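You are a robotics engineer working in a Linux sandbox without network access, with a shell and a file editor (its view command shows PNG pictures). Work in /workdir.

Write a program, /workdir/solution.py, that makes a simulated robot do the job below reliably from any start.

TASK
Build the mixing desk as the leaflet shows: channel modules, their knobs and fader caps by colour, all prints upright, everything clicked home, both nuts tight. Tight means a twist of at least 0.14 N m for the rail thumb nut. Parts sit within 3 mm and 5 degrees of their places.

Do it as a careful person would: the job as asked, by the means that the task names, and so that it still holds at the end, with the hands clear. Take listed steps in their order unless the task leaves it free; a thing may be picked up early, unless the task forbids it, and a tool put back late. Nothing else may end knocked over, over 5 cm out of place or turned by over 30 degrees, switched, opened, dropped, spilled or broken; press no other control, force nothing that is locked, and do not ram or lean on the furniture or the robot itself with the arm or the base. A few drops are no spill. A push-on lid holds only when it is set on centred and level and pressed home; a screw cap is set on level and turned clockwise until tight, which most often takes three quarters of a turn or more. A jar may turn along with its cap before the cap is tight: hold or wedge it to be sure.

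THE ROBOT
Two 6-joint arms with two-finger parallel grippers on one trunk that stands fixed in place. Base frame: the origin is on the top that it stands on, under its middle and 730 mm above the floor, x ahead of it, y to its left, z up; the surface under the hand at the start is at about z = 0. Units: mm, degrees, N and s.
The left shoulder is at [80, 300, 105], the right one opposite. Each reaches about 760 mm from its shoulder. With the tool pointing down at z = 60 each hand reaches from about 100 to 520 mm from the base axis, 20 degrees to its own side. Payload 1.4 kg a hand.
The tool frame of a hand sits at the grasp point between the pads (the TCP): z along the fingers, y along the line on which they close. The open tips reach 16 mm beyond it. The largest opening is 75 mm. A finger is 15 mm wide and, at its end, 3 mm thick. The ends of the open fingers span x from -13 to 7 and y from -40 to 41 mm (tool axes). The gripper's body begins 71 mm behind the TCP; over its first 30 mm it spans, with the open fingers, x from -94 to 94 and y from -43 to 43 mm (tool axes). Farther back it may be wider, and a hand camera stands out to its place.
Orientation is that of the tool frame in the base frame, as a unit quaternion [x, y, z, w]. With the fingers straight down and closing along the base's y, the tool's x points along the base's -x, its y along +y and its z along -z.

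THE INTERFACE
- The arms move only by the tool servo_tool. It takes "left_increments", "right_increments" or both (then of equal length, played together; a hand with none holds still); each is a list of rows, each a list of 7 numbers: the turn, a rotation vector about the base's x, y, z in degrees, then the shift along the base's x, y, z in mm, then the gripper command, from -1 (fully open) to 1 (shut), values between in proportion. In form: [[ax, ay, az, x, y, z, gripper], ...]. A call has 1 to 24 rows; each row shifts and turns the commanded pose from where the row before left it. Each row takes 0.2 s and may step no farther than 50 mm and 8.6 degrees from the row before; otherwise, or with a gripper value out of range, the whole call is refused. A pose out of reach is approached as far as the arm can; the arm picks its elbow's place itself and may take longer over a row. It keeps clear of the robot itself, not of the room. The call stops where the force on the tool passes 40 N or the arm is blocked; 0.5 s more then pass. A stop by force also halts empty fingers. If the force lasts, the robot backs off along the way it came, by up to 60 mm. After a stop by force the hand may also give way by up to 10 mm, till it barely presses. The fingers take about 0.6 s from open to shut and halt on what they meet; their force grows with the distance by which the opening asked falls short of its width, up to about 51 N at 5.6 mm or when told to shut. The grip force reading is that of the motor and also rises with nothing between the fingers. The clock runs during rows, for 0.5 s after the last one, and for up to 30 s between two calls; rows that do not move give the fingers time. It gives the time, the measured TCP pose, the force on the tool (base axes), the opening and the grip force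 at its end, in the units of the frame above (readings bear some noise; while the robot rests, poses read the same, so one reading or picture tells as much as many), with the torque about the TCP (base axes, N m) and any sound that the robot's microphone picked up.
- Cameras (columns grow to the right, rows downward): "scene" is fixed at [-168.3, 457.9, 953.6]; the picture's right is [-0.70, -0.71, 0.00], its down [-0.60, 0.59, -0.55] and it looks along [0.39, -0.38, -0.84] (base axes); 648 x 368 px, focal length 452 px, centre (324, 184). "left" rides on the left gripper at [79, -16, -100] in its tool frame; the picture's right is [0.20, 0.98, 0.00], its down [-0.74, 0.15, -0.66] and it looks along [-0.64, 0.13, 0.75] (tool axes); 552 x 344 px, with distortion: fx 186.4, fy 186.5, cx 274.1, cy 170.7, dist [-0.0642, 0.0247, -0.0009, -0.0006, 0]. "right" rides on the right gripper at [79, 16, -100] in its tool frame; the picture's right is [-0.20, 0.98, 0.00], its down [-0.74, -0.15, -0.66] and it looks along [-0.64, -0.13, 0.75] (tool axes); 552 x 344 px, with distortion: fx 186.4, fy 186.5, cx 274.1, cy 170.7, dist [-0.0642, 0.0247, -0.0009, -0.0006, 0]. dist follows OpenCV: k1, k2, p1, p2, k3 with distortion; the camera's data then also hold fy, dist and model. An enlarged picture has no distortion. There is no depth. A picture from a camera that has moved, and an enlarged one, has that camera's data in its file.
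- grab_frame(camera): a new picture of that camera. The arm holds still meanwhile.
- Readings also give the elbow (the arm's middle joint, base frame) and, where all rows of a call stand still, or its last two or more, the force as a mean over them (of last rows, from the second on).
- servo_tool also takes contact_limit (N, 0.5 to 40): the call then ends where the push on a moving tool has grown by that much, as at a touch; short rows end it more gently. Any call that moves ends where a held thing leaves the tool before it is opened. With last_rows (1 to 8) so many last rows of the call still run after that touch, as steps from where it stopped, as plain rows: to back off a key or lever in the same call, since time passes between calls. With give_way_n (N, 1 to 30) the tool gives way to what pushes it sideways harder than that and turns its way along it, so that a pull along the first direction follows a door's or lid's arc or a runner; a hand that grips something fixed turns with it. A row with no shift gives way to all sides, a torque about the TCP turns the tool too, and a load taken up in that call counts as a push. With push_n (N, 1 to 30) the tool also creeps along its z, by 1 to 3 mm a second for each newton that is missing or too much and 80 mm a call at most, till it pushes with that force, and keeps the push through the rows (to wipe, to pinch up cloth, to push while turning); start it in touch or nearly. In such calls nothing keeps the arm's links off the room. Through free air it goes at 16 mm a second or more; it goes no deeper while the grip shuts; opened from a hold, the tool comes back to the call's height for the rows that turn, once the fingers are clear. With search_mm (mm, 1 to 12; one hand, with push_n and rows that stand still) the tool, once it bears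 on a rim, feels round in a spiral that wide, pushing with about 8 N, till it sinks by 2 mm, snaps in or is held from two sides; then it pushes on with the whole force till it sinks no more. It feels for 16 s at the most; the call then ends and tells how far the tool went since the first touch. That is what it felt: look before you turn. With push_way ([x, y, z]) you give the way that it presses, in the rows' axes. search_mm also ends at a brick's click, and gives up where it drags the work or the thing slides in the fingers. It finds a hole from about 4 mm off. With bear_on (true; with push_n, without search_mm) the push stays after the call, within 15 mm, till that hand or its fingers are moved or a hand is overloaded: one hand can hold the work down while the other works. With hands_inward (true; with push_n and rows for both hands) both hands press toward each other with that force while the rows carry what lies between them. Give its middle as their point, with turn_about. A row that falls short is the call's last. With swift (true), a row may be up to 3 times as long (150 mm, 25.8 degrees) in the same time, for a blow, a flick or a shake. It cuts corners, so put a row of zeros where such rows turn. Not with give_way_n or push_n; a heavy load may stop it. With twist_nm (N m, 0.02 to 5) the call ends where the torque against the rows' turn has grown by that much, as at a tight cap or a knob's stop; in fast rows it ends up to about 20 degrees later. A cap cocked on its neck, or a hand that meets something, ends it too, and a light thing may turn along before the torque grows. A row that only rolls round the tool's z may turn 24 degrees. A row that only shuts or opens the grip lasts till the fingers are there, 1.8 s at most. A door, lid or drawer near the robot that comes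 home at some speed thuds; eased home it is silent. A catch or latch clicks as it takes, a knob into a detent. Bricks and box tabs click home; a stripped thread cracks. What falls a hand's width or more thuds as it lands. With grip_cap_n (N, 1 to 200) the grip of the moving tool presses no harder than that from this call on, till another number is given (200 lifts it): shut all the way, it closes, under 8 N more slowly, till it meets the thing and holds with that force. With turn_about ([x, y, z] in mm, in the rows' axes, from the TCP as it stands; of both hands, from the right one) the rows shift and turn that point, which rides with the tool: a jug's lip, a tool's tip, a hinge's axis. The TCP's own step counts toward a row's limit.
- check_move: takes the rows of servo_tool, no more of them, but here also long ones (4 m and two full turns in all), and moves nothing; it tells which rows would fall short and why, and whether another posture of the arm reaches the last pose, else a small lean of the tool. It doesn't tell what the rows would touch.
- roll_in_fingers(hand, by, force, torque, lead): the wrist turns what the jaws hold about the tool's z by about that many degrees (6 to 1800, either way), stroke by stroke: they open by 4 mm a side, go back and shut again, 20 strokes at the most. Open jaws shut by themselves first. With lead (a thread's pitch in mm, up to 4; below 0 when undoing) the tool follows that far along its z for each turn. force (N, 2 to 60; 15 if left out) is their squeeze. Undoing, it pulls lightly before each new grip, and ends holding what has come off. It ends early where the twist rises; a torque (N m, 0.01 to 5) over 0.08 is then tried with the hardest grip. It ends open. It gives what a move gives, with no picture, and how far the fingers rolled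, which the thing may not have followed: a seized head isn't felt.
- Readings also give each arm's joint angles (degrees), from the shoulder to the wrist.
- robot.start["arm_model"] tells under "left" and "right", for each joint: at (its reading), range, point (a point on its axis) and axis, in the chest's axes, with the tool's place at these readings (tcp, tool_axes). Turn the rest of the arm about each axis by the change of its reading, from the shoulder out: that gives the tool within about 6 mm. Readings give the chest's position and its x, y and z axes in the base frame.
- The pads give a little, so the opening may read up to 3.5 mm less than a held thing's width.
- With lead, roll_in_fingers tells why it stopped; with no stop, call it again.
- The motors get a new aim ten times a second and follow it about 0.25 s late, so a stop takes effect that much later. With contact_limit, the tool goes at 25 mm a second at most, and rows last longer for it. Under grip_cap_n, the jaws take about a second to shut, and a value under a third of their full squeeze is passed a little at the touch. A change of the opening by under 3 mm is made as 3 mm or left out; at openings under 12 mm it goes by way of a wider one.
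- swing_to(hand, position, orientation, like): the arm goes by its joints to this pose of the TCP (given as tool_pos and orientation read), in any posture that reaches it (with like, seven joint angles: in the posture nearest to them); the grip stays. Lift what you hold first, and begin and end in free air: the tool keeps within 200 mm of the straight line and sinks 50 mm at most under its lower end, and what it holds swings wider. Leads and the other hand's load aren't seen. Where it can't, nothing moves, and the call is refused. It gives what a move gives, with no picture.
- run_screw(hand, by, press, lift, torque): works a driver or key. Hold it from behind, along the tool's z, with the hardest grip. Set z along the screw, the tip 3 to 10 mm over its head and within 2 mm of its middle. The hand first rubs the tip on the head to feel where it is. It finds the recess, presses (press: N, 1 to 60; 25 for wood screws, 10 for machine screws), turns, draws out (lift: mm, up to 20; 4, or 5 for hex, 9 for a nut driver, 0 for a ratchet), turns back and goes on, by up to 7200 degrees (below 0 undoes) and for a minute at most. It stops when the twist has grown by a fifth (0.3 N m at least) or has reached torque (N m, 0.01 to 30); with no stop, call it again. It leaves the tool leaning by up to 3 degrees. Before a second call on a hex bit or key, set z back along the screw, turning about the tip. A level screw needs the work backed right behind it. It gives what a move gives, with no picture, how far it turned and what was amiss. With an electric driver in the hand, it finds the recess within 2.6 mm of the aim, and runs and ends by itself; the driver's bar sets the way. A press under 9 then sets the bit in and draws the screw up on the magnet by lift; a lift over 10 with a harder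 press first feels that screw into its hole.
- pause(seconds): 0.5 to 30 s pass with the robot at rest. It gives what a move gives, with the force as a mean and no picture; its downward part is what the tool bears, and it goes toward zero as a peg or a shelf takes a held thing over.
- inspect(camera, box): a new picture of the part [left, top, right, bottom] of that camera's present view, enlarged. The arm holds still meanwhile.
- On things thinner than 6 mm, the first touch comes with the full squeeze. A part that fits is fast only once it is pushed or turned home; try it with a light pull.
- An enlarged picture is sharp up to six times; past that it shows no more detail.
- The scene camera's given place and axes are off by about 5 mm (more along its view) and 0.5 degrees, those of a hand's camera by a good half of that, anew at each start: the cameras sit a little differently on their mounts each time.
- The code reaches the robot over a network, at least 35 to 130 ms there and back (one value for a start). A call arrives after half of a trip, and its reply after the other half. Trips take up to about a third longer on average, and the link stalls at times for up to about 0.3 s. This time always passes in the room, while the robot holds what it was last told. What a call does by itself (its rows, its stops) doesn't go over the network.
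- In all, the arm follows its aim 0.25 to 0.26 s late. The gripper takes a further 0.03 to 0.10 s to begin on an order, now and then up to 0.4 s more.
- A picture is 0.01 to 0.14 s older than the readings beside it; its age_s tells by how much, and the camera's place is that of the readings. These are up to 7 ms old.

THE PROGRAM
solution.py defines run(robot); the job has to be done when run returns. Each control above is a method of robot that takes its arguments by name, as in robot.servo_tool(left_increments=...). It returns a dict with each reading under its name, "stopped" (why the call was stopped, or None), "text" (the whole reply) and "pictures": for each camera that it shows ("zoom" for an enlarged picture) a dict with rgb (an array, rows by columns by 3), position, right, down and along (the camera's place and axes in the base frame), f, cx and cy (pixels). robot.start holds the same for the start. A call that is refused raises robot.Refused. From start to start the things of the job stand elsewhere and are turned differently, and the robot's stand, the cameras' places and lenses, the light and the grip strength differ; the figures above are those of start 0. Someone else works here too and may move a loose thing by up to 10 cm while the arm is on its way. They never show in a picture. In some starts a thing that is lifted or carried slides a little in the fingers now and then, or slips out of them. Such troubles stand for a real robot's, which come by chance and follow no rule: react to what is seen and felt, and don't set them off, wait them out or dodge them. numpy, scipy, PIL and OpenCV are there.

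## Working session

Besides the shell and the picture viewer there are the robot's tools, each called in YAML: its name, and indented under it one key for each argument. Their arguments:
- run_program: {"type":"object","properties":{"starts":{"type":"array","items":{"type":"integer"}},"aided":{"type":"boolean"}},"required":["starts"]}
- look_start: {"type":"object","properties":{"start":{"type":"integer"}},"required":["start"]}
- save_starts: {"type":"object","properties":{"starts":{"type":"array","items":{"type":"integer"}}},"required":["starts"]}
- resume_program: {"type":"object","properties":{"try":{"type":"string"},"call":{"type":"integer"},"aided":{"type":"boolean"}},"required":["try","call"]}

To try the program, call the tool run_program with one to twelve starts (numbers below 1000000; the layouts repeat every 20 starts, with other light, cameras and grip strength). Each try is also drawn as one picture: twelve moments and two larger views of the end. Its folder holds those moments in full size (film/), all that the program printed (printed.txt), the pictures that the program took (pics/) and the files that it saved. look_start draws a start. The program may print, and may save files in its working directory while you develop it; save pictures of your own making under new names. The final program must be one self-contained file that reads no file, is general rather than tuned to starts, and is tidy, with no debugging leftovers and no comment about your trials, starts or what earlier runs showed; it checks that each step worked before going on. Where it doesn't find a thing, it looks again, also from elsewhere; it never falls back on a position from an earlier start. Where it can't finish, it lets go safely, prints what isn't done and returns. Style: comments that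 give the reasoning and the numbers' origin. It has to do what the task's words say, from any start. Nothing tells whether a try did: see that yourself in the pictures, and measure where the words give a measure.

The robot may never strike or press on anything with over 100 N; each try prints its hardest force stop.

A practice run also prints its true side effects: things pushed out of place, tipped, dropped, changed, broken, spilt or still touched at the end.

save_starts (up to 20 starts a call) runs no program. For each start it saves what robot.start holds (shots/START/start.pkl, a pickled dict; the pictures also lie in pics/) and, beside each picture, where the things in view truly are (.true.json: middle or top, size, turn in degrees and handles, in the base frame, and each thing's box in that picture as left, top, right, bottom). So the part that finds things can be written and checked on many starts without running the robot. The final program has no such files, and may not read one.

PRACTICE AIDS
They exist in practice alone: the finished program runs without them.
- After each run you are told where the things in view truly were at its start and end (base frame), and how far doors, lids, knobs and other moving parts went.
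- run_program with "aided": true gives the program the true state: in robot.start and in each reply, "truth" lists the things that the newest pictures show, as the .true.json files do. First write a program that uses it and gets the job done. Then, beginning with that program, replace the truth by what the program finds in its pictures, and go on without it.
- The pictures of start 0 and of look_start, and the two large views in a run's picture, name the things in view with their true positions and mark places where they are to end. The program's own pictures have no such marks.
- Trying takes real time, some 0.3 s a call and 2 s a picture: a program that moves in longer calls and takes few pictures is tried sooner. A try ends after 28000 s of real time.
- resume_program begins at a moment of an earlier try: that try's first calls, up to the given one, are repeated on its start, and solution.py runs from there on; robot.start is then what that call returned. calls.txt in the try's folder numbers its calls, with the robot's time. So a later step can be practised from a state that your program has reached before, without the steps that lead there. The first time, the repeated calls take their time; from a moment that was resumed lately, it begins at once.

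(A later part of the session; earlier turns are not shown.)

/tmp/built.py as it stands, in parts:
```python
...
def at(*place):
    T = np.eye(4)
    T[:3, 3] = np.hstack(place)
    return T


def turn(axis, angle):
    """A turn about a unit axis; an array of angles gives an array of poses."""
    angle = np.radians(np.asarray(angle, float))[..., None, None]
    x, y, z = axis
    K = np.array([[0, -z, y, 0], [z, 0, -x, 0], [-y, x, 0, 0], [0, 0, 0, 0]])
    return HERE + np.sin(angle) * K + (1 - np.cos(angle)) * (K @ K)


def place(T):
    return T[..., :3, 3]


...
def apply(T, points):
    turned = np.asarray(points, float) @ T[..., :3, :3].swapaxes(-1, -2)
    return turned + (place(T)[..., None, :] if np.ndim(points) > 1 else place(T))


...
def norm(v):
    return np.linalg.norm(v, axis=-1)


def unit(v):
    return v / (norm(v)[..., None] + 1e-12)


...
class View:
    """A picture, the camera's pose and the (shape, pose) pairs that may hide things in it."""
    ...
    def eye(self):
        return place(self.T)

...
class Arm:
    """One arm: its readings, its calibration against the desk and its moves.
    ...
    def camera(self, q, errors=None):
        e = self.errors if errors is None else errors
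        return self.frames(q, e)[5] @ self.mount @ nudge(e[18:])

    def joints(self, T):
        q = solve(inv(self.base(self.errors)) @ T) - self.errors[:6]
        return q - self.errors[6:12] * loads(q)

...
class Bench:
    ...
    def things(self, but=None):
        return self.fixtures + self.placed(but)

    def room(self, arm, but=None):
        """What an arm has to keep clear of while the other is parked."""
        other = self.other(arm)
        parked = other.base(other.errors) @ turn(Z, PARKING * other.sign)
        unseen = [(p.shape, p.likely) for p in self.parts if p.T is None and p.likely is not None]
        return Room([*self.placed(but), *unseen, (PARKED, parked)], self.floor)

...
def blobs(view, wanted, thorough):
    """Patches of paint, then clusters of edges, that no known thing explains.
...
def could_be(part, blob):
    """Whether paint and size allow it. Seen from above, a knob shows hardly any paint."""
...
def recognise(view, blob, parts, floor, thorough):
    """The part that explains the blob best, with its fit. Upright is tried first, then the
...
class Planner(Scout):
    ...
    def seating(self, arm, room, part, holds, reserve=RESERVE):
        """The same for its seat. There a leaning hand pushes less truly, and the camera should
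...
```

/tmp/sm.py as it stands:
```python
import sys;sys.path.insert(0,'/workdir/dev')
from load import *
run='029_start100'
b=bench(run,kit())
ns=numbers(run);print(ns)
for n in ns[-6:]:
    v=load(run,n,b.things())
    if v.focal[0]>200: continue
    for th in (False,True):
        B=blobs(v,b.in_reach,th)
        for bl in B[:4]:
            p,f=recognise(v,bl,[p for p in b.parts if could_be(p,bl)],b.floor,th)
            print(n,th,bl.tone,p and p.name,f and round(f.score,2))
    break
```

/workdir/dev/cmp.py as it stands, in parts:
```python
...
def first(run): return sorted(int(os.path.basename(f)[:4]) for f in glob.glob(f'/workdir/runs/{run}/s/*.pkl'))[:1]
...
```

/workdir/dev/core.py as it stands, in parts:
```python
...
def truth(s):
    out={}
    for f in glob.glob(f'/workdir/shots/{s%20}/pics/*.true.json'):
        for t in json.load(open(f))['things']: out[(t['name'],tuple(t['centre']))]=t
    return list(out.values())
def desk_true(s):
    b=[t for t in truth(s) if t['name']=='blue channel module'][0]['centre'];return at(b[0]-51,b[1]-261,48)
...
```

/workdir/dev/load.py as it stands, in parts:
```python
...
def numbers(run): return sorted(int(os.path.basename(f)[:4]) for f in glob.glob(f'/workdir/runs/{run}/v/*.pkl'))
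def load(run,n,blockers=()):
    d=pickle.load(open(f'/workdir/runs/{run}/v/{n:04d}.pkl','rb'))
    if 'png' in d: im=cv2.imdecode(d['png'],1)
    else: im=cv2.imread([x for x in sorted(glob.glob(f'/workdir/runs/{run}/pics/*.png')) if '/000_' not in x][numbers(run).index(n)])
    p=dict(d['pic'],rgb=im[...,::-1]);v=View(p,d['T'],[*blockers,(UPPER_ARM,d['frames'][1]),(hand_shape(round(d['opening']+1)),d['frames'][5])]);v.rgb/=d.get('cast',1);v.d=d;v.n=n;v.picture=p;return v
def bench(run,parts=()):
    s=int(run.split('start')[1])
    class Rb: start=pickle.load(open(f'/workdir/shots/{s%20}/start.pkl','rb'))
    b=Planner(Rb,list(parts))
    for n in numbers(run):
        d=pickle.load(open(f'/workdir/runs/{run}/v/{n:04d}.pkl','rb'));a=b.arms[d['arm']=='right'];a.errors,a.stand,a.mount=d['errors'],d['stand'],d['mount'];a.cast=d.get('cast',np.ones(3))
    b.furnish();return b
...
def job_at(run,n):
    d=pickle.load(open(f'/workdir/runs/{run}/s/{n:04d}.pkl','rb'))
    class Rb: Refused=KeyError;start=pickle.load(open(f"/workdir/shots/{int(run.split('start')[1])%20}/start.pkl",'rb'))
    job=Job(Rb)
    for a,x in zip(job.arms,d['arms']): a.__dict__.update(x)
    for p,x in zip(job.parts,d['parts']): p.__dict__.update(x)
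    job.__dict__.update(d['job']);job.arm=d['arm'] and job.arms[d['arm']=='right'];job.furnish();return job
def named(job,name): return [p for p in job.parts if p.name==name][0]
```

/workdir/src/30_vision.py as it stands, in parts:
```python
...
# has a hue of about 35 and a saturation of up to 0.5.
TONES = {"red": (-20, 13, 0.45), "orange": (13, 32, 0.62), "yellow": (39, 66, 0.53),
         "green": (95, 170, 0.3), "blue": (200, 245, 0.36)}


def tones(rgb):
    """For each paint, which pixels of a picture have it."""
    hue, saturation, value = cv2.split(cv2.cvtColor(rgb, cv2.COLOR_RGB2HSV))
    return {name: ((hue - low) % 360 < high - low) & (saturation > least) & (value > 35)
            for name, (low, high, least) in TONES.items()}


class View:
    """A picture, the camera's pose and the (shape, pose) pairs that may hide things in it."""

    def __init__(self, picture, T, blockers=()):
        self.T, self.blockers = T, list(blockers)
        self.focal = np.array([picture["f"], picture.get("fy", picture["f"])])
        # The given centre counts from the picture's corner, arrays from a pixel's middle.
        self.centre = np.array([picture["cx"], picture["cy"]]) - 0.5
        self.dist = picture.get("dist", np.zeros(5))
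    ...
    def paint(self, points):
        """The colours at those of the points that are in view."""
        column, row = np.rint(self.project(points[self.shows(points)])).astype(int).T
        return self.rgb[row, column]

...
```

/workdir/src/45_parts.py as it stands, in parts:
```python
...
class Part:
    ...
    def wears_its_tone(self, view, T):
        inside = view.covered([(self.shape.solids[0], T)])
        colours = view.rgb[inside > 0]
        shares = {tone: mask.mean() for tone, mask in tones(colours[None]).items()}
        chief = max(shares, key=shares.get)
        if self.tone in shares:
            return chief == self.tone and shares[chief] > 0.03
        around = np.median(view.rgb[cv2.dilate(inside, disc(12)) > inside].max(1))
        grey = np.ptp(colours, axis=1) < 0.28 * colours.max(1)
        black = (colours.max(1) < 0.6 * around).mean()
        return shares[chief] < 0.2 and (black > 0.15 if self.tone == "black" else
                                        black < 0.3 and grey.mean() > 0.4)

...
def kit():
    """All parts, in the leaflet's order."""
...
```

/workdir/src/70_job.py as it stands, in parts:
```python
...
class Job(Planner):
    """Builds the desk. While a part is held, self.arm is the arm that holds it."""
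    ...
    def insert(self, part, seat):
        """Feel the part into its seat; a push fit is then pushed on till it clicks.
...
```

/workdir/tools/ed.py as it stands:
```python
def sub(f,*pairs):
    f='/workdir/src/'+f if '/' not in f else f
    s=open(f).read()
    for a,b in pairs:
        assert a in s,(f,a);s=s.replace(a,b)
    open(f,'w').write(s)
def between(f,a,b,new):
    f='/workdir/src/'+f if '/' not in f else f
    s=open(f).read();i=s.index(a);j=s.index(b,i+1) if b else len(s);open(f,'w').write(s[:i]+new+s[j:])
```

```bash
cd /workdir; PYTHONPATH=tools python - <<'E'
from ed import *
sub('30_vision.py',('''         "green": (95, 170, 0.3), "blue": (200, 245, 0.36)}


def tones(rgb):
    """For each paint, which pixels of a picture have it."""
    hue, saturation, value = cv2.split(cv2.cvtColor(rgb, cv2.COLOR_RGB2HSV))
    return {name: ((hue - low) % 360 < high - low) & (saturation > least) & (value > 35)
            for name, (low, high, least) in TONES.items()}
''','''         "green": (95, 170, 0.3), "blue": (200, 245, 0.36)}
# In a picture that is too bright, red is cut off at the top of its range, so that the
# hue of orange rises by up to this much.
GLARE = 25


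def tones(rgb):
    """For each paint, which pixels of a picture may have it."""
    hue, saturation, value = cv2.split(cv2.cvtColor(rgb, cv2.COLOR_RGB2HSV))
    return {name: ((hue - low) % 360 < high - low + GLARE * (name == "orange") * (value > 238))
            & (saturation > least) & (value > 35) for name, (low, high, least) in TONES.items()}
'''))
sub('45_parts.py',('''        chief = max(shares, key=shares.get)
        if self.tone in shares:
            return chief == self.tone and shares[chief] > 0.03
''','''        most = max(shares.values())
        if self.tone in shares:
            return shares[self.tone] > max(0.03, 0.7 * most)
'''),('return shares[chief] < 0.2 and (black > 0.15 if self.tone == "black" else\n                                        black < 0.3 and grey.mean() > 0.4)',
'return most < 0.2 and (black > 0.15 if self.tone == "black" else\n                               black < 0.3 and grey.mean() > 0.4)'))
E
cat dev/core.py | head -30
cat > /tmp/ov.py <<'E'
import sys;sys.path.insert(0,'/workdir/dev')
from load import *
import json
ims=[]
for run,ns in (('031_start149',(894,901,908,922,930)),):
  for n in ns:
    f=glob.glob(f'/workdir/runs/{run}/pics/{n:03d}_*.png')[0]
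    rgb=cv2.GaussianBlur(cv2.imread(f)[...,::-1].astype(np.float32),(0,0),0.6)
    t=tones(rgb);m=np.zeros_like(rgb);m[...,0]=255*t['orange'];m[...,1]=255*t['yellow']
    ims.append(np.hstack([cv2.resize(x,(552,344)) for x in (rgb,m)])[...,::-1])
ims.append(ims[0]*0)
cv2.imwrite('/workdir/view/a.png',cv2.resize(np.vstack([np.hstack(ims[i:i+2]) for i in (0,2,4)]),None,fx=.85,fy=.85))
E
python /tmp/ov.py
```

```text
import glob,pickle,time,sys,json,os
for f in sorted(glob.glob('/workdir/src/*.py')): exec(compile(open(f).read(),f,'exec'))
np.set_printoptions(suppress=True,linewidth=200,precision=2)
cv2.setNumThreads(1)
def draw(view,items,scale=1,im=None,col=(0,255,0)):
    if im is None: im=cv2.resize(np.clip(view.rgb[...,::-1],0,255).astype(np.uint8),None,fx=scale,fy=scale,interpolation=cv2.INTER_CUBIC)
    for shape,T in items:
        e=view.edges(shape,T)
        for p,w in zip(e.pixel,e.weight):
            u=(p+.5)*scale-.5;cv2.circle(im,(int(u[0]*16),int(u[1]*16)),12,col if w>.5 else (255,0,255),-1,cv2.LINE_AA,4)
    return im
def crop(im,view,shape,T,scale,pad=15,size=None):
    uv=view.project(apply(T,shape.corners))*scale;a=np.maximum(uv.min(0)-pad,0).astype(int);b=np.minimum(uv.max(0)+pad,im.shape[1::-1]).astype(int)
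    return im[a[1]:b[1],a[0]:b[0]]
def label(im,t):
    im=np.ascontiguousarray(im);cv2.putText(im,t,(3,12),0,.42,(0,0,0),3);cv2.putText(im,t,(3,12),0,.42,(255,255,255),1);return im
def sheet(ims,cols,out='/workdir/view/a.png',cell=None):
    ims=[i for i in ims if i.size]
    if cell: ims=[cv2.resize(i,None,fx=min(cell[0]/i.shape[1],cell[1]/i.shape[0]),fy=min(cell[0]/i.shape[1],cell[1]/i.shape[0]),interpolation=cv2.INTER_AREA) for i in ims]
    h=max(i.shape[0] for i in ims);w=max(i.shape[1] for i in ims);M=np.zeros(((len(ims)+cols-1)//cols*h,cols*w,3),np.uint8)
    for k,i in enumerate(ims): r,c=divmod(k,cols);M[r*h:r*h+i.shape[0],c*w:c*w+i.shape[1]]=i
    cv2.imwrite(out,M)
def truth(s):
    out={}
    for f in glob.glob(f'/workdir/shots/{s%20}/pics/*.true.json'):
        for t in json.load(open(f))['things']: out[(t['name'],tuple(t['centre']))]=t
    return list(out.values())
def desk_true(s):
    b=[t for t in truth(s) if t['name']=='blue channel module'][0]['centre'];return at(b[0]-51,b[1]-261,48)
def pfit(build,P,keys,sets,spread,iters=4,reach=(4,3,2,2),quiet=False):[ WARN:0@0.514] global loadsave.cpp:1063 imwrite_ Unsupported depth image for selected encoder is fallbacked to CV_8U.
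```

View /workdir/view/a.png

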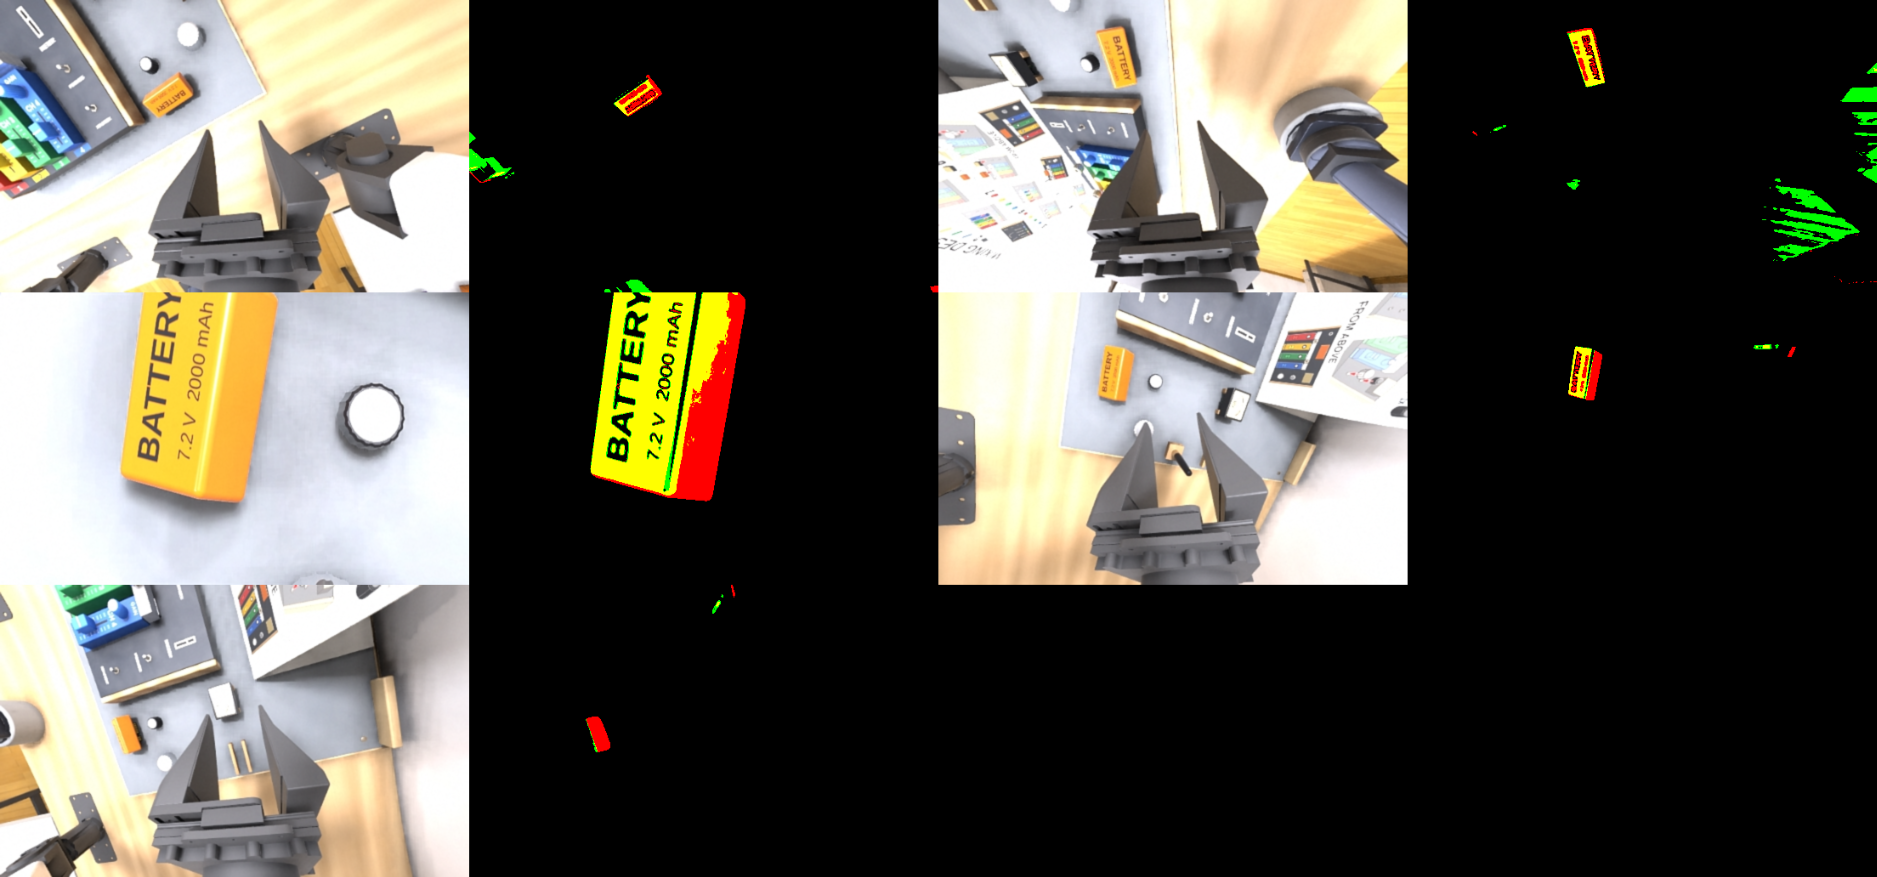

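```bash
cd /workdir; cat > /tmp/cs.py <<'E'
import sys;sys.path.insert(0,'/workdir/dev')
from load import *
C=[]
for run in sorted(glob.glob('/workdir/runs/030*')+glob.glob('/workdir/runs/029*')):
    fs=sorted(glob.glob(run+'/s/*.pkl'))
    if not fs: continue
    d=pickle.load(open(fs[-1],'rb'))
    for a in d['arms']: C.append(a['cast'])
C=np.array(C);print(len(C),C.min(0),C.max(0))
E
python /tmp/cs.py; cat dev/dry.py; cat dev/whole.py dev/tracer.py; cat tools/missstat.py; df -h /workdir | tail -1
```

```text
24 [0.99 0.98 0.91] [1.11 1.02 1.02]
"""dry.py RUN.. : plan the whole job from the first snapshot, with a perfect robot"""
import sys;sys.path.insert(0,'/workdir/dev')
import core
from load import *
from cmp import first
OUT=[];STAT={}
def say(*a): OUT.append(' '.join(map(str,a)))
def htilt(T): return round(float(angle_between(T[:3,2],-Z)))
def play(s,path,rest=1,**k): s.q=s.aim=np.array(path[-1]);s.opening=max(s.span,20)
Arm.play=play;Arm.look=lambda *a,**k:None
Scout.inspect=lambda s,a,p:True
Scout.confirm=lambda *a,**k:None
def find(s,p):
    if p.T is None: p.T=p.was
Scout.find=find
Job.check_grip=lambda s:None
def lal(s,p): s.arm.load=balls(apply(s.held,p.skin[::3]),2);s.arm.opening=s.width
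Job.look_at_load=lal
def seen(s,arm,part):
    fr=arm.frames(arm.q);v=View(arm.lens,arm.camera(arm.q),[(UPPER_ARM,fr[1]),(hand_shape(round(s.width+1)),fr[5]),*[(p.shape,p.T) for p in s.parts if p.seated],(part.shape,arm.tool@s.held)])
    e=v.edges(DESK,HERE);return int(e.weight@e.length)
def insert(s,p,seat):
    s.arm.glide(at(0,0,p.entry+3)@seat@inv(s.held));say(f'S{htilt(s.arm.tool)}',f'v{seen(s,s.arm,p)}' if p.name in('battery','aerial','meter') else '');s.arm.glide(seat@inv(s.held));s.arm.clicks+=bool(p.push)
Job.insert=insert;Job.near_seat=lambda *a,**k:True;Job.press=lambda *a,**k:False;Job.touch=lambda *a,**k:None;Arm.relax=lambda s:None;Bench.check_desk=lambda s:None
def forget(p,nearby=False):
    if p.T is None: return
    T=p.T;up=T[2,:3];R=max((r@s for r in p.rests[not p.stands:] for s in p.same),key=lambda R:R[2,:3]@up)
    c=apply(T,p.shape.centre);Q=nudge(np.r_[swing(T[:3,:3]@R[2,:3],Z),0,0,0])@at(-place(T))@T
    p.was=p.lying(Q,np.r_[c[:2],JOB.floor.height_at(c)]) if p.moved else T;p.moved=False;p.T=None
Part.forget=forget;Part.moved=False
_pd=Job.put_down
def pd(s,p,t): say('PUT',int(angle_between((t@s.held)[:3,2],Z)));p.moved=True;_pd(s,p,t)
Job.put_down=pd
def tighten(s,p):
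    arm,tools=s.stroke(p);arm.span=open_for(22);s.go(arm,arm.joints(backed(tools[0],BACK)));p.T=p.seat;p.done=True;say(f'str{len(tools)}')
Job.tighten=tighten
_ch=Planner.choose
def ch(s,p,w):
    r=_ch(s,p,w);say(f'{r.arm.name[0].upper()}{r.cost:.1f}/{htilt(r.tool)}');return r
Planner.choose=ch
core.print=lambda *a:say('!'+str(a[0]).split(': ',1)[-1])
def tidy(job,run):
    """stand-ins for what the survey missed"""
    from cmp import key
    s=int(run.split('start')[1]);TR=[(key(t['name']),apply(inv(desk_true(s)),np.array(t['centre'],float)),t) for t in truth(s)]
    for p in job.parts:
        if p.holder is not None: p.T=p.holder
        c=[t for t in TR if t[0]==p.name or t[0]=='nut' and 'nut' in p.name]
        if p.name=='rail':
            _,m,t=c[0];R=turn(Z,t['yaw']-90)
            if t['tilt']>80: R=R@turn(Y,90)
            elif t['tilt']>2: R=R@turn(X,t['tilt']*np.sign((R[:3,1])[0]))
            p.T=at(m)@R@at(-p.shape.centre)
        if p.T is None:
            c=[t for t in c if all(o.T is None or norm(o.middle-t[1])>12 for o in job.parts)]
            m=c[0][1] if c else np.array([-40,-290,0.]) if 'master' in p.name else np.array([-185,-313,0.]) if 'knob' in p.name else np.array([147,-402,0.])
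            p.T=p.lying(HERE if c or 'master' in p.name else turn(Y,90),np.r_[m[:2],job.floor.height_at(m)])
def dry(run,only=None):
    global JOB
    JOB=job=job_at(run,first(run)[0]);tidy(job,run);t0=time.time();res=[]
    for p in job.parts:
        OUT.clear();t=time.time()
        if only and not any(o in p.name for o in only): p.T=p.seat;p.seated=p.done=True;job.furnish();continue
        job.parts,parts=job.parts,job.parts;hold=[q for q in parts if not q.done and q is not p]
        for q in hold: q.done=True
        try: job.assemble()
        except Setback as e: say('FAIL');p.T=p.seat;p.seated=p.done=True;job.arm=None;job.furnish();[setattr(a,'load',a.load[:0]) or play(a,[job.parking(a)]) for a in job.arms]
        for q in hold: q.done=False
        line=' '.join(OUT)
        if only or '!' in line or 'PUT' in line or ' v' in line or float(line.split('/')[0][1:])>4.5: res.append(f'   {p.name}: {line[:230]}'+(f' [{time.time()-t:.0f}s]' if time.time()-t>8 else ''))
    return '\n'.join([f'{run} {time.time()-t0:.0f}s',*res])
ALL=[os.path.basename(d) for r in('023','024','025') for d in sorted(glob.glob(f'/workdir/runs/{r}_*')) if glob.glob(d+'/s/*')]
if __name__=='__main__':
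    import multiprocessing as mp,functools
    a=sys.argv[1:];only=a[1].split(',') if len(a)>1 else None
    runs=ALL if a[0]=='all' else [r for r in ALL if r.split('start')[1] in a[0].split(',')]
    with mp.Pool(2) as P:
        for r in P.imap(functools.partial(dry,only=only),runs): print(r.replace('  ',' '),flush=True)
import sys;sys.path.insert(0,'/workdir/dev')
from tracer import *
def run(robot): trial(robot)
"""dev layer: log what the job does"""
from hook import *
def wrap(cls,name,after=None,before=None):
    f=getattr(cls,name)
    def g(s,*a,**k):
        if before: before(s,*a,**k)
        r=f(s,*a,**k)
        if after: after(s,r,*a,**k)
        return r
    setattr(cls,name,g)
def tilt(T): return round(float(angle_between(T[:3,2],Z)),1)
def htilt(T): return None if T is None else round(float(angle_between(T[:3,2],-Z)))
r1=lambda x:np.round(x,1)
wrap(Part,'study',lambda s,r,v,f:log('study',s.name,getattr(v,'n',0),r,r1(s.middle),'tilt',tilt(s.T),'ev',s.evidence.round()))
wrap(Planner,'choose',lambda s,r,p,w:log('choose',p.name,r.arm.name,'cost',r1(r.cost),'lean',htilt(r.tool),'w',r1(r.width),'hold',r1(place(inv(p.T)@r.tool)),htilt(inv(p.T)@r.tool)))
def _fl(s,r,p,v):
    c=apply(s.held,p.shape.centre);s._v=v
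    log('  load',v.n,f'f{v.focal[0]:.0f} {r[0].score:.2f} {r[0].length:.0f}',r1(step_of(r[0].T@inv(s.held),c)),f'| {r[1].score:.2f} {r[1].length:.0f}',r1(step_of(r[1].T@inv(s.held),c)) if r[1].score>r[0].score+.05 else '',s.arm.opening)
    pickle.dump(('load',v.n,p.name,s.held,s.doubt,s.arm.tool),LOADS);LOADS.flush()
LOADS=open('loads.pkl','ab')
wrap(Job,'fit_load',_fl)
_lal=Job.look_at_load
def lal(s,p):
    h=s.held;_lal(s,p);st=step_of(s.held@inv(h),apply(h,p.shape.centre))
    if norm(st[3:])>2.5 or norm(st[:3])>6: log('  SLID',p.name,r1(st),'up',r1(s.arm.tool[2,:3]))
Job.look_at_load=lal
wrap(Job,'look_at_desk',lambda s,r,a,v:log('  desk',v.n,f'{r.score:.2f} {r.length:.0f}',r1(step_of(r.T,place(a.tool)))))
TRUE={'battery':'plug-in battery pack','meter':'level meter module','phones knob':'headphone level knob','aerial':'stub aerial','rail':'module clamp rail'}
def true_name(p): return TRUE.get(p.name) or p.name.replace(' knob',' channel knob').replace(' module',' channel module')
START=int(os.getcwd().split('start')[-1]) if 'start' in os.getcwd() else 0
def _loc(s,T,p):
    tr=[t for t in getattr(s._v,'truth',None) or [] if t['name']==true_name(p)];err=''
    if tr:
        mid=(p.shape.corners.min(0)+p.shape.corners.max(0))/2
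        err='err '+str(r1(apply(T,mid)-apply(inv(desk_true(START)),tr[0]['centre'])))+f" t{tr[0]['tilt']}"
    log('  at',r1(place(T)-place(p.seat)),'tilt',r1(swing(Z,T[:3,2])[:2]),'yaw %.1f'%((rotvec(T@inv(p.seat))[2]+90)%180-90) if len(p.feet)>1 else '','F',s.arm.force.round(),err)
wrap(Job,'locate',_loc)
def rows(name):
    f=getattr(Job,name)
    def g(s,*a,**k):
        rows=[];arm=s.arm;play=arm.play;t0=place(arm.tool)
        def p(*a,**k): play(*a,**k);rows.append(f'{(place(arm.tool)-t0)[2]:.1f}:{arm.force[2]:.0f}')
        arm.play=p
        try: f(s,*a,**k)
        finally:
            del arm.play
            if rows: log('  '+name,s.clicked,*rows,'side',r1(place(arm.tool)-t0)[:2],'F',arm.force[:2].round())
    setattr(Job,name,g)
for name in ('touch','press','draw_out'): rows(name)
_cd=Bench.check_desk
def cd(s):
    d=s.desk;_cd(s);log('CHECK desk',r1(step_of(s.desk@inv(d),place(d))))
Bench.check_desk=cd
wrap(Job,'seat',before=lambda s,p,t:log('SEAT',p.name,'lean',htilt(t),'q',s.arm.joints(t).round()))
wrap(Job,'seat',lambda s,r,p,t:p.push and log('HOME',p.name,'click'))
wrap(Job,'put_down',before=lambda s,p,t:log('PUT',p.name,'lean',htilt(t),'at',r1(place(t@s.held)),'tilt',tilt(t@s.held)))
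wrap(Job,'find_on_desk',lambda s,r,a,p:log('  on desk',p.name,f'{r.score:.2f}',r1(place(r.T)-place(p.seat)),'tilt',tilt(r.T)))
wrap(Job,'near_seat',lambda s,r,a,p,*k:log('HOME',p.name,r))
wrap(Job,'stroke',lambda s,r,p:log('STROKE',r[0].name,len(r[1]),'lean',htilt(r[1][0])))
wrap(Job,'wind',lambda s,r,a,p:log('  wind',r,'step',np.argmin(norm(p-a.q)),len(p),'T',a.torque[2],'F',r1(a.force),'open',a.opening))
_ti=Job.tighten
def ti(s,p):
    _ti(s,p)
    if p.name=='right nut' and RECHECK:
        l=[x for x in s.parts if x.name=='left nut'][0];log('RECHECK');
        with contextlib.suppress(Setback): _ti(s,l)
        l.done=l.seated=True
RECHECK=False
Job.tighten=ti
def _go(s,p,w):
    s.arms[0].play([s.arms[0].aim],rest=0);snapshot(s,p.name)
wrap(Job,'fit_part',before=_go)
def _print(*a): log('PRINT',*a);print(*[str(x)[:110] for x in a])
core.print=_print
def snapshot(job,tag):
    d=dict(n=Proxy.n,arms=[{k:v for k,v in a.__dict__.items() if k not in('robot',)} for a in job.arms],parts=[{k:getattr(p,k) for k in('T','doubt','evidence','seated','done','last_seen','bearings','layovers','seat','likely')} for p in job.parts],
           job={k:getattr(job,k) for k in('width','doubt','held','clicks','lifted','desk')},arm=job.arm and job.arm.name)
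    os.makedirs('s',exist_ok=True);pickle.dump(d,open(f's/{Proxy.n:04d}.pkl','wb'));log('snapshot',Proxy.n,tag)
def restore(robot,path):
    d=pickle.load(open(path,'rb'));start=robot.start
    class Rb: Refused=robot.Refused
    Rb.start=pickle.load(open(f"/workdir/shots/{int(path.split('start')[1].split('/')[0])%20}/start.pkl",'rb'))
    job=Job(Rb);px=Proxy(robot);Proxy.n=d['n']
    for a,x in zip(job.arms,d['arms']): a.__dict__.update(x);a.robot=px
    for p,x in zip(job.parts,d['parts']): p.__dict__.update(x)
    job.__dict__.update(d['job']);job.arm=d['arm'] and job.arms[d['arm']=='right'];job.furnish();return job

wrap(Scout,'survey',before=lambda s,w,c,*a:log('SURVEY',len(w),w[0].name,r1(c)))
wrap(Scout,'clashes',lambda s,r,p:r and log('clash',p.name))
class Cap_(BaseException): pass
def trial(robot,cap=5000,goes=8,job=None):
    """whole job, but parts that keep failing are skipped and the real time is capped"""
    def check(s,*a,**k):
        if time.time()-T0>cap and not s.arm: raise Cap_()
    wrap(Bench,'go',before=check);wrap(Job,'fit_part',before=check)
    whole=Job.assemble;core.GOES=goes
    fp=Job.fit_part
    def guarded(s,*a):
        try: return fp(s,*a)
        except Setback: raise
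        except Exception as e:
            import traceback;log('BUG',traceback.format_exc());raise Setback('BUG '+repr(e))
    Job.fit_part=guarded
    def assemble(s):
        while True:
            try: return whole(s)
            except Setback as e:
                p=[p for p in s.parts if not p.done][0];_print('SKIP',p.name);p.done=True
                for o in s.parts:
                    if isinstance(p,Module) and o.tone==p.tone or isinstance(p,Rail) and isinstance(o,Nut): o.done=True
    Job.assemble=assemble
    try: core.run(Proxy(robot)) if job is None else job.assemble()
    except Cap_: _print('TIME CAP')
"""missstat.py RUNPREFIX..: per kind, tries per seating and where first misses ended"""
import sys,re,glob,collections,numpy as np
np.set_printoptions(precision=1,suppress=True,linewidth=200)
S=collections.defaultdict(list)
for pre in sys.argv[1:]:
  for f in sorted(glob.glob(f'/workdir/runs/{pre}*/log.txt')):
    L=open(f).read().splitlines();cur=None
    for i,l in enumerate(L):
        m=re.search(r'SEAT (.*?) lean (\d+)',l)
        if m:
            k=m[1];k=k if k.split()[0] in('master','phones') else k.split()[-1]
            cur=dict(lean=int(m[2]),at=[],click=False,run=f.split('/')[-2]);S[k].append(cur)
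        elif 'snapshot' in l or 'PUT' in l: cur=None
        if cur is None: continue
        m=re.search(r'  at \[(.*?)\] tilt',l)
        if m and any(' press ' in x or ' touch ' in x for x in L[i-5:i] if True) and not any('draw_out' in x or '  at [' in x for x in L[max(j for j in range(i) if ' press ' in L[j] or ' touch ' in L[j]):i]): cur['at'].append([float(x) for x in m[1].split()])
        if 'press True' in l or 'touch True' in l or 'HOME' in l: cur['click']=True
entry=dict(module=11,rail=32.7,nut=12.7,knob=10.8,cap=9.2,battery=11,meter=11,master=10.8,phones=10.8,aerial=12.9)
for k,v in S.items():
    miss=[[a for a in c['at'] if a[2]>entry[k]-4.6] for c in v]
    n=np.array([len(m) for m in miss]);first=np.array([entry[k]-m[0][2] for m in miss if m])
    print(k,len(v),'fail',sum(not c['click'] for c in v),'misses',np.bincount(n),'first depth',np.sort(first))
    ins=np.array([c['at'][-1] for c in v if c['click'] and c['at'] and c['at'][-1][2]<entry[k]-4.6])
    if len(ins): print('     in: mean',ins.mean(0),'sd',ins.std(0),len(ins))
/dev/vda        252G   18G   65G  22% /
```

```bash
cd /workdir; PYTHONPATH=tools python - <<'E'
from ed import *
between('30_vision.py','TONES = {','class View','''TONES = {"red": (-20, 13, 0.45), "yellow": (39, 66, 0.53), "orange": (13, 32, 0.62),
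         "green": (95, 170, 0.3), "blue": (200, 245, 0.36)}
# In too bright a picture red is cut off, at 230 or more once the colour cast is taken out.
# The hue of orange then rises by up to 25, so that such pixels may have either paint.
GLARE, GLARE_SHIFT = 228, 25


def tones(rgb):
    """For each paint, which pixels of a picture may have it."""
    hue, saturation, value = cv2.split(cv2.cvtColor(rgb, cv2.COLOR_RGB2HSV))
    return {name: ((hue - low) % 360 < high - low + GLARE_SHIFT * (name == "orange") * (value > GLARE))
            & (saturation > least) & (value > 35) for name, (low, high, least) in TONES.items()}


''')
sub('30_vision.py',('''    return {name: ((hue - low) % 360 < high - low + GLARE_SHIFT * (name == "orange") * (value > GLARE))
            & (saturation > least) & (value > 35) for name, (low, high, least) in TONES.items()}
''','''    wider = {"orange": GLARE_SHIFT * (value > GLARE)}
    return {name: ((hue - low) % 360 < high - low + wider.get(name, 0)) & (saturation > least)
            & (value > 35) for name, (low, high, least) in TONES.items()}
'''))
E
grep -n "TONES\|\.tones" src/*.py
cat > /tmp/fb.py <<'E'
"""false batteries on yellow parts"""
import sys;sys.path.insert(0,'/workdir/dev')
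from load import *
import multiprocessing as mp
def one(run):
    out=[];b=bench(run,kit());bat=named(b,'battery');s=int(run.split('start')[1])
    tb=[apply(inv(desk_true(s)),np.array(t['centre'],float)) for t in truth(s) if 'battery' in t['name']]
    ty=[apply(inv(desk_true(s)),np.array(t['centre'],float)) for t in truth(s) if 'yellow' in t['name']]
    k=nb=ny=0
    for n in numbers(run)[18:140]:
        try: v=load(run,n,b.things())
        except Exception: continue
        if v.focal[0]>200: continue
        k+=1
        for bl in blobs(v,b.in_reach,False):
            if bl.tone!='orange' or not could_be(bat,bl): continue
            if min([norm((bl.middle-t)[:2]) for t in ty])>50 or tb and norm((bl.middle-tb[0])[:2])<40: continue
            ny+=1
            p,f=recognise(v,bl,[bat],b.floor,False)
            if p: out.append((n,round(f.score,2),np.round(place(f.T)),np.round(tb[0]) if tb else None))
    return run,k,ny,out
runs=[os.path.basename(r) for r in sorted(glob.glob('/workdir/runs/030*'))]+['028_start81']
with mp.Pool(2) as P:
    for r in P.imap(one,runs): print(r,flush=True)
E
timeout 560 python /tmp/fb.py
```

```text
src/30_vision.py:19:TONES = {"red": (-20, 13, 0.45), "yellow": (39, 66, 0.53), "orange": (13, 32, 0.62),
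src/30_vision.py:31:            & (value > 35) for name, (low, high, least) in TONES.items()}
src/45_parts.py:109:        if self.tone not in TONES or found.score < self.least_score:
src/45_parts.py:114:        paint = view.tones[self.tone] & (away < 8) & ((away == 0) | (view.taken == 0))
src/55_blobs.py:33:    masks = {tone: mask & free for tone, mask in view.tones.items()}
src/55_blobs.py:55:    return ((part.tone not in TONES or isinstance(part, Knob))
('030_start120', 12, 0, [])
('030_start121', 12, 0, [])
('030_start122', 17, 9, [])
('030_start125', 7, 1, [])
('030_start127', 14, 0, [])
('030_start130', 18, 3, [])
('030_start132', 9, 3, [])
('030_start134', 14, 2, [])
('030_start135', 32, 3, [])
('030_start136', 16, 1, [])
('030_start137', 9, 0, [])
('030_start139', 12, 1, [])
('028_start81', 20, 2, [])
```

```bash
cd /workdir; cat > /tmp/ov2.py <<'E'
import sys;sys.path.insert(0,'/workdir/dev')
from load import *
b=bench('029_start100',kit());bat=named(b,'battery')
for n in (894,901,922,930):
    f=glob.glob(f'/workdir/runs/031_start149/pics/{n:03d}_*.png')[0];p=json.load(open(f[:-4]+'.json'));p['rgb']=cv2.imread(f)[...,::-1];p['dist']=np.array(p['dist'])
    T=np.eye(4);T[:3,:3]=np.array([p['right'],p['down'],p['along']]).T;T[:3,3]=p['position'];v=View(p,inv(desk_true(149))@T)
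    for bl in blobs(v,lambda g:norm(g[...,:2]-v.eye[:2])<300,False):
        if bl.tone in('orange','yellow') and could_be(bat,bl):
            q,fd=recognise(v,bl,[bat],b.floor,False);print(n,bl.tone,bl.middle,q and (round(fd.score,2),place(fd.T)))
E
python /tmp/ov2.py
cat > /tmp/mock.py <<'E'
import sys;sys.path.insert(0,'/workdir/dev')
from load import *
from cmp import first
run='030_start120'
job=job_at(run,first(run)[0]);rng=np.random.default_rng(1)
def play(s,path,rest=1,**k): s.q=s.aim=np.array(path[-1])
Arm.play=play
for name in ('red module','battery','aerial','red fader cap','left nut','rail','red knob'):
    p=named(job,name);arm=job.arm=job.arms[0]
    cost,tools=job.seating(arm,job.room(arm,but=p),p,p.holds,reserve=0) if 0 else (None,None)
    arm.q=arm.joints(at(0,30,120)@turn(Y,150)@turn(Z,0)) if 0 else arm.q
    job.held=inv(arm.tool)@at(0,0,p.entry+3)@p.seat;job.clicks=arm.clicks
    sight=unit(apply(at(0,0,p.entry)@p.seat,p.feet).mean(0)-place(arm.camera(arm.q)))
    st={}
    def set_on(s,part,seat): st['T']=seat;print('  aim',place(seat)-place(part.seat))
    Job.set_on=set_on;Job.touch=lambda *a,**k:None;Job.press=lambda *a,**k:None
    def locate(s,part):
        T=st['T'].copy();T[2,3]=place(part.seat)[2]+part.entry-2+rng.normal()*.3;return T
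    Job.locate=locate;Job.draw_out=lambda s,by:None
    print(name,sight)
    try: job.insert(p,p.seat)
    except Setback as e: print('  ->',e)
E
python /tmp/mock.py 2>&1 | head -60; cd dev; python dry.py 0 | tail
```

```text
894 orange [ -93.38 -212.79  -38.  ] (np.float64(0.75), array([ -88.48, -221.76,  -27.6 ]))
901 orange [ -82.07 -213.81  -38.  ] (np.float64(0.74), array([ -99.78, -220.45,  -31.32]))
922 orange [-100.78 -218.43  -38.  ] (np.float64(0.82), array([ -91.28, -220.06,  -30.33]))
930 orange [-112.69 -217.99  -38.  ] (np.float64(0.7), array([ -83.93, -219.23,  -29.39]))
red module [ 0.5  -0.68 -0.53]
  aim [ 0.31 -0.47 -0.37]
  aim [ 1.52 -2.16 -1.5 ]
  aim [ 0.88 -2.15 -1.39]
  aim [ 2.27 -1.36 -1.39]
  aim [ 0.77 -3.1  -1.5 ]
  aim [ 1.47 -0.08 -1.38]
  aim [-0.52 -1.88 -1.38]
  aim [ 2.82 -2.6  -1.48]
  -> it does not go in
battery [ 0.61 -0.68 -0.41]
  aim [ 1.   -1.15 -0.7 ]
  aim [ 2.25 -2.62 -1.45]
  aim [ 2.76 -2.56 -1.45]
  aim [ 1.19 -3.19 -1.47]
  aim [ 2.44 -0.94 -1.42]
  aim [ 0.46 -2.53 -1.42]
  aim [ 3.5  -3.26 -1.55]
  aim [ 2.08 -4.21 -1.55]
  -> it does not go in
aerial [ 0.67 -0.58 -0.46]
  aim [ 0.98 -0.86 -0.69]
  aim [ 2.43 -2.22 -1.57]
  aim [ 2.95 -1.87 -1.57]
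  aim [ 1.6  -3.06 -1.64]
  aim [ 2.57 -0.63 -1.63]
  aim [ 3.76 -2.69 -1.58]
  aim [ 0.69 -2.19 -1.58]
  aim [ 1.57  0.17 -1.32]
  -> it does not go in
red fader cap [ 0.46 -0.73 -0.5 ]
  aim [-0.03  0.01  0.  ]
  aim [ 1.83 -2.95 -2.  ]
  aim [ 1.14 -2.33 -1.83]
  aim [ 1.62 -1.22 -1.46]
  aim [-0.   -2.34 -1.46]
  aim [ 2.62 -1.63 -1.38]
  aim [ 0.18 -3.36 -1.38]
  aim [-0.07 -0.84 -0.97]
  -> it does not go in
left nut [ 0.61 -0.68 -0.4 ]
  aim [-0.03  0.01  0.  ]
  aim [ 1.95 -2.21 -1.31]
  aim [ 1.02 -1.36 -0.86]
  aim [ 2.11 -0.74 -0.86]
  aim [ 1.04 -2.96 -1.11]
  aim [ 3.01 -2.28 -1.11]
  aim [ 2.41 -3.54 -1.33]
  aim [ 0.11 -2.48 -1.2 ]
  -> it does not go in
rail [ 0.57 -0.74 -0.37]
  aim [-0.03  0.01  0.  ]
  aim [ 2.06 -2.71 -1.38]
  aim [ 1.38 -2.16 -1.28]
  aim [ 2.31 -1.36 -1.17]
  aim [ 0.54 -3.05 -1.17]
  aim [ 3.04 -2.96 -1.18]
  aim [ 1.02 -1.12 -1.15]
  aim [ 1.08 -3.81 -1.15]
  -> it does not go in
023_start0 25s
  yellow knob: R9.1/30 PUT 16 L0.0/0 S0 
  green knob: R7.9/47 S40 
  battery: R13.3/27 PUT 33 L2.8/38 S20 v294
  meter: R0.2/10 S10 v202
  aerial: R6.3/40 S40 v12
```

```bash
cd /workdir; python /tmp/sm.py | tail -4; sed -i 's/^entry=dict(module=11/entry=dict(**{"master knob":10.8,"phones knob":10.8},module=11/' tools/missstat.py; python tools/missstat.py 030; cp solution.py bak_031/solution_built.txt; cp dev/whole.py solution.py
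```

```text
46 True yellow None None
46 True yellow None None
46 True orange None None
46 True green None None
module 48 fail 0 misses [40  5  2  1] first depth [0.8 0.8 1.3 1.3 1.4 1.7 1.8 2.2]
     in: mean [ 0.3 -0.1  3.5] sd [0.7 0.3 0.9] 48
rail 12 fail 0 misses [12] first depth []
     in: mean [ 0.4 -0.1 -0. ] sd [0.7 0.8 0.5] 12
nut 25 fail 1 misses [25] first depth []
     in: mean [ 0.3 -0.2  5.6] sd [0.5 0.4 0.8] 24
knob 51 fail 3 misses [44  5  1  0  0  0  0  0  1] first depth [-0.3 -0.1 -0.1  1.3  1.4  3.   3.5]
     in: mean [ 0.2 -0.   0.6] sd [0.6 0.4 0.7] 36
cap 49 fail 1 misses [48  1] first depth [1.2]
battery 12 fail 0 misses [8 3 1] first depth [1.5 1.8 2.4 2.5]
     in: mean [-0.1  0.3  3. ] sd [0.4 1.4 1. ] 12
meter 12 fail 0 misses [12] first depth []
     in: mean [-0.3 -0.   3.7] sd [0.5 1.1 1.3] 11
master knob 12 fail 0 misses [10  2] first depth [1.3 2.3]
     in: mean [ 0.2 -0.2  0.5] sd [0.4 0.4 0.5] 11
phones knob 13 fail 1 misses [9 2 0 0 0 1 0 0 1] first depth [0.3 0.5 0.6 1.5]
     in: mean [ 0.3 -0.4  0.7] sd [0.5 0.4 0.3] 9
aerial 17 fail 6 misses [14  1  0  0  0  0  0  0  2] first depth [1.7 2.5 3.5]
     in: mean [ 0.6 -0.5  2.4] sd [0.9 1.7 2.6] 10
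```

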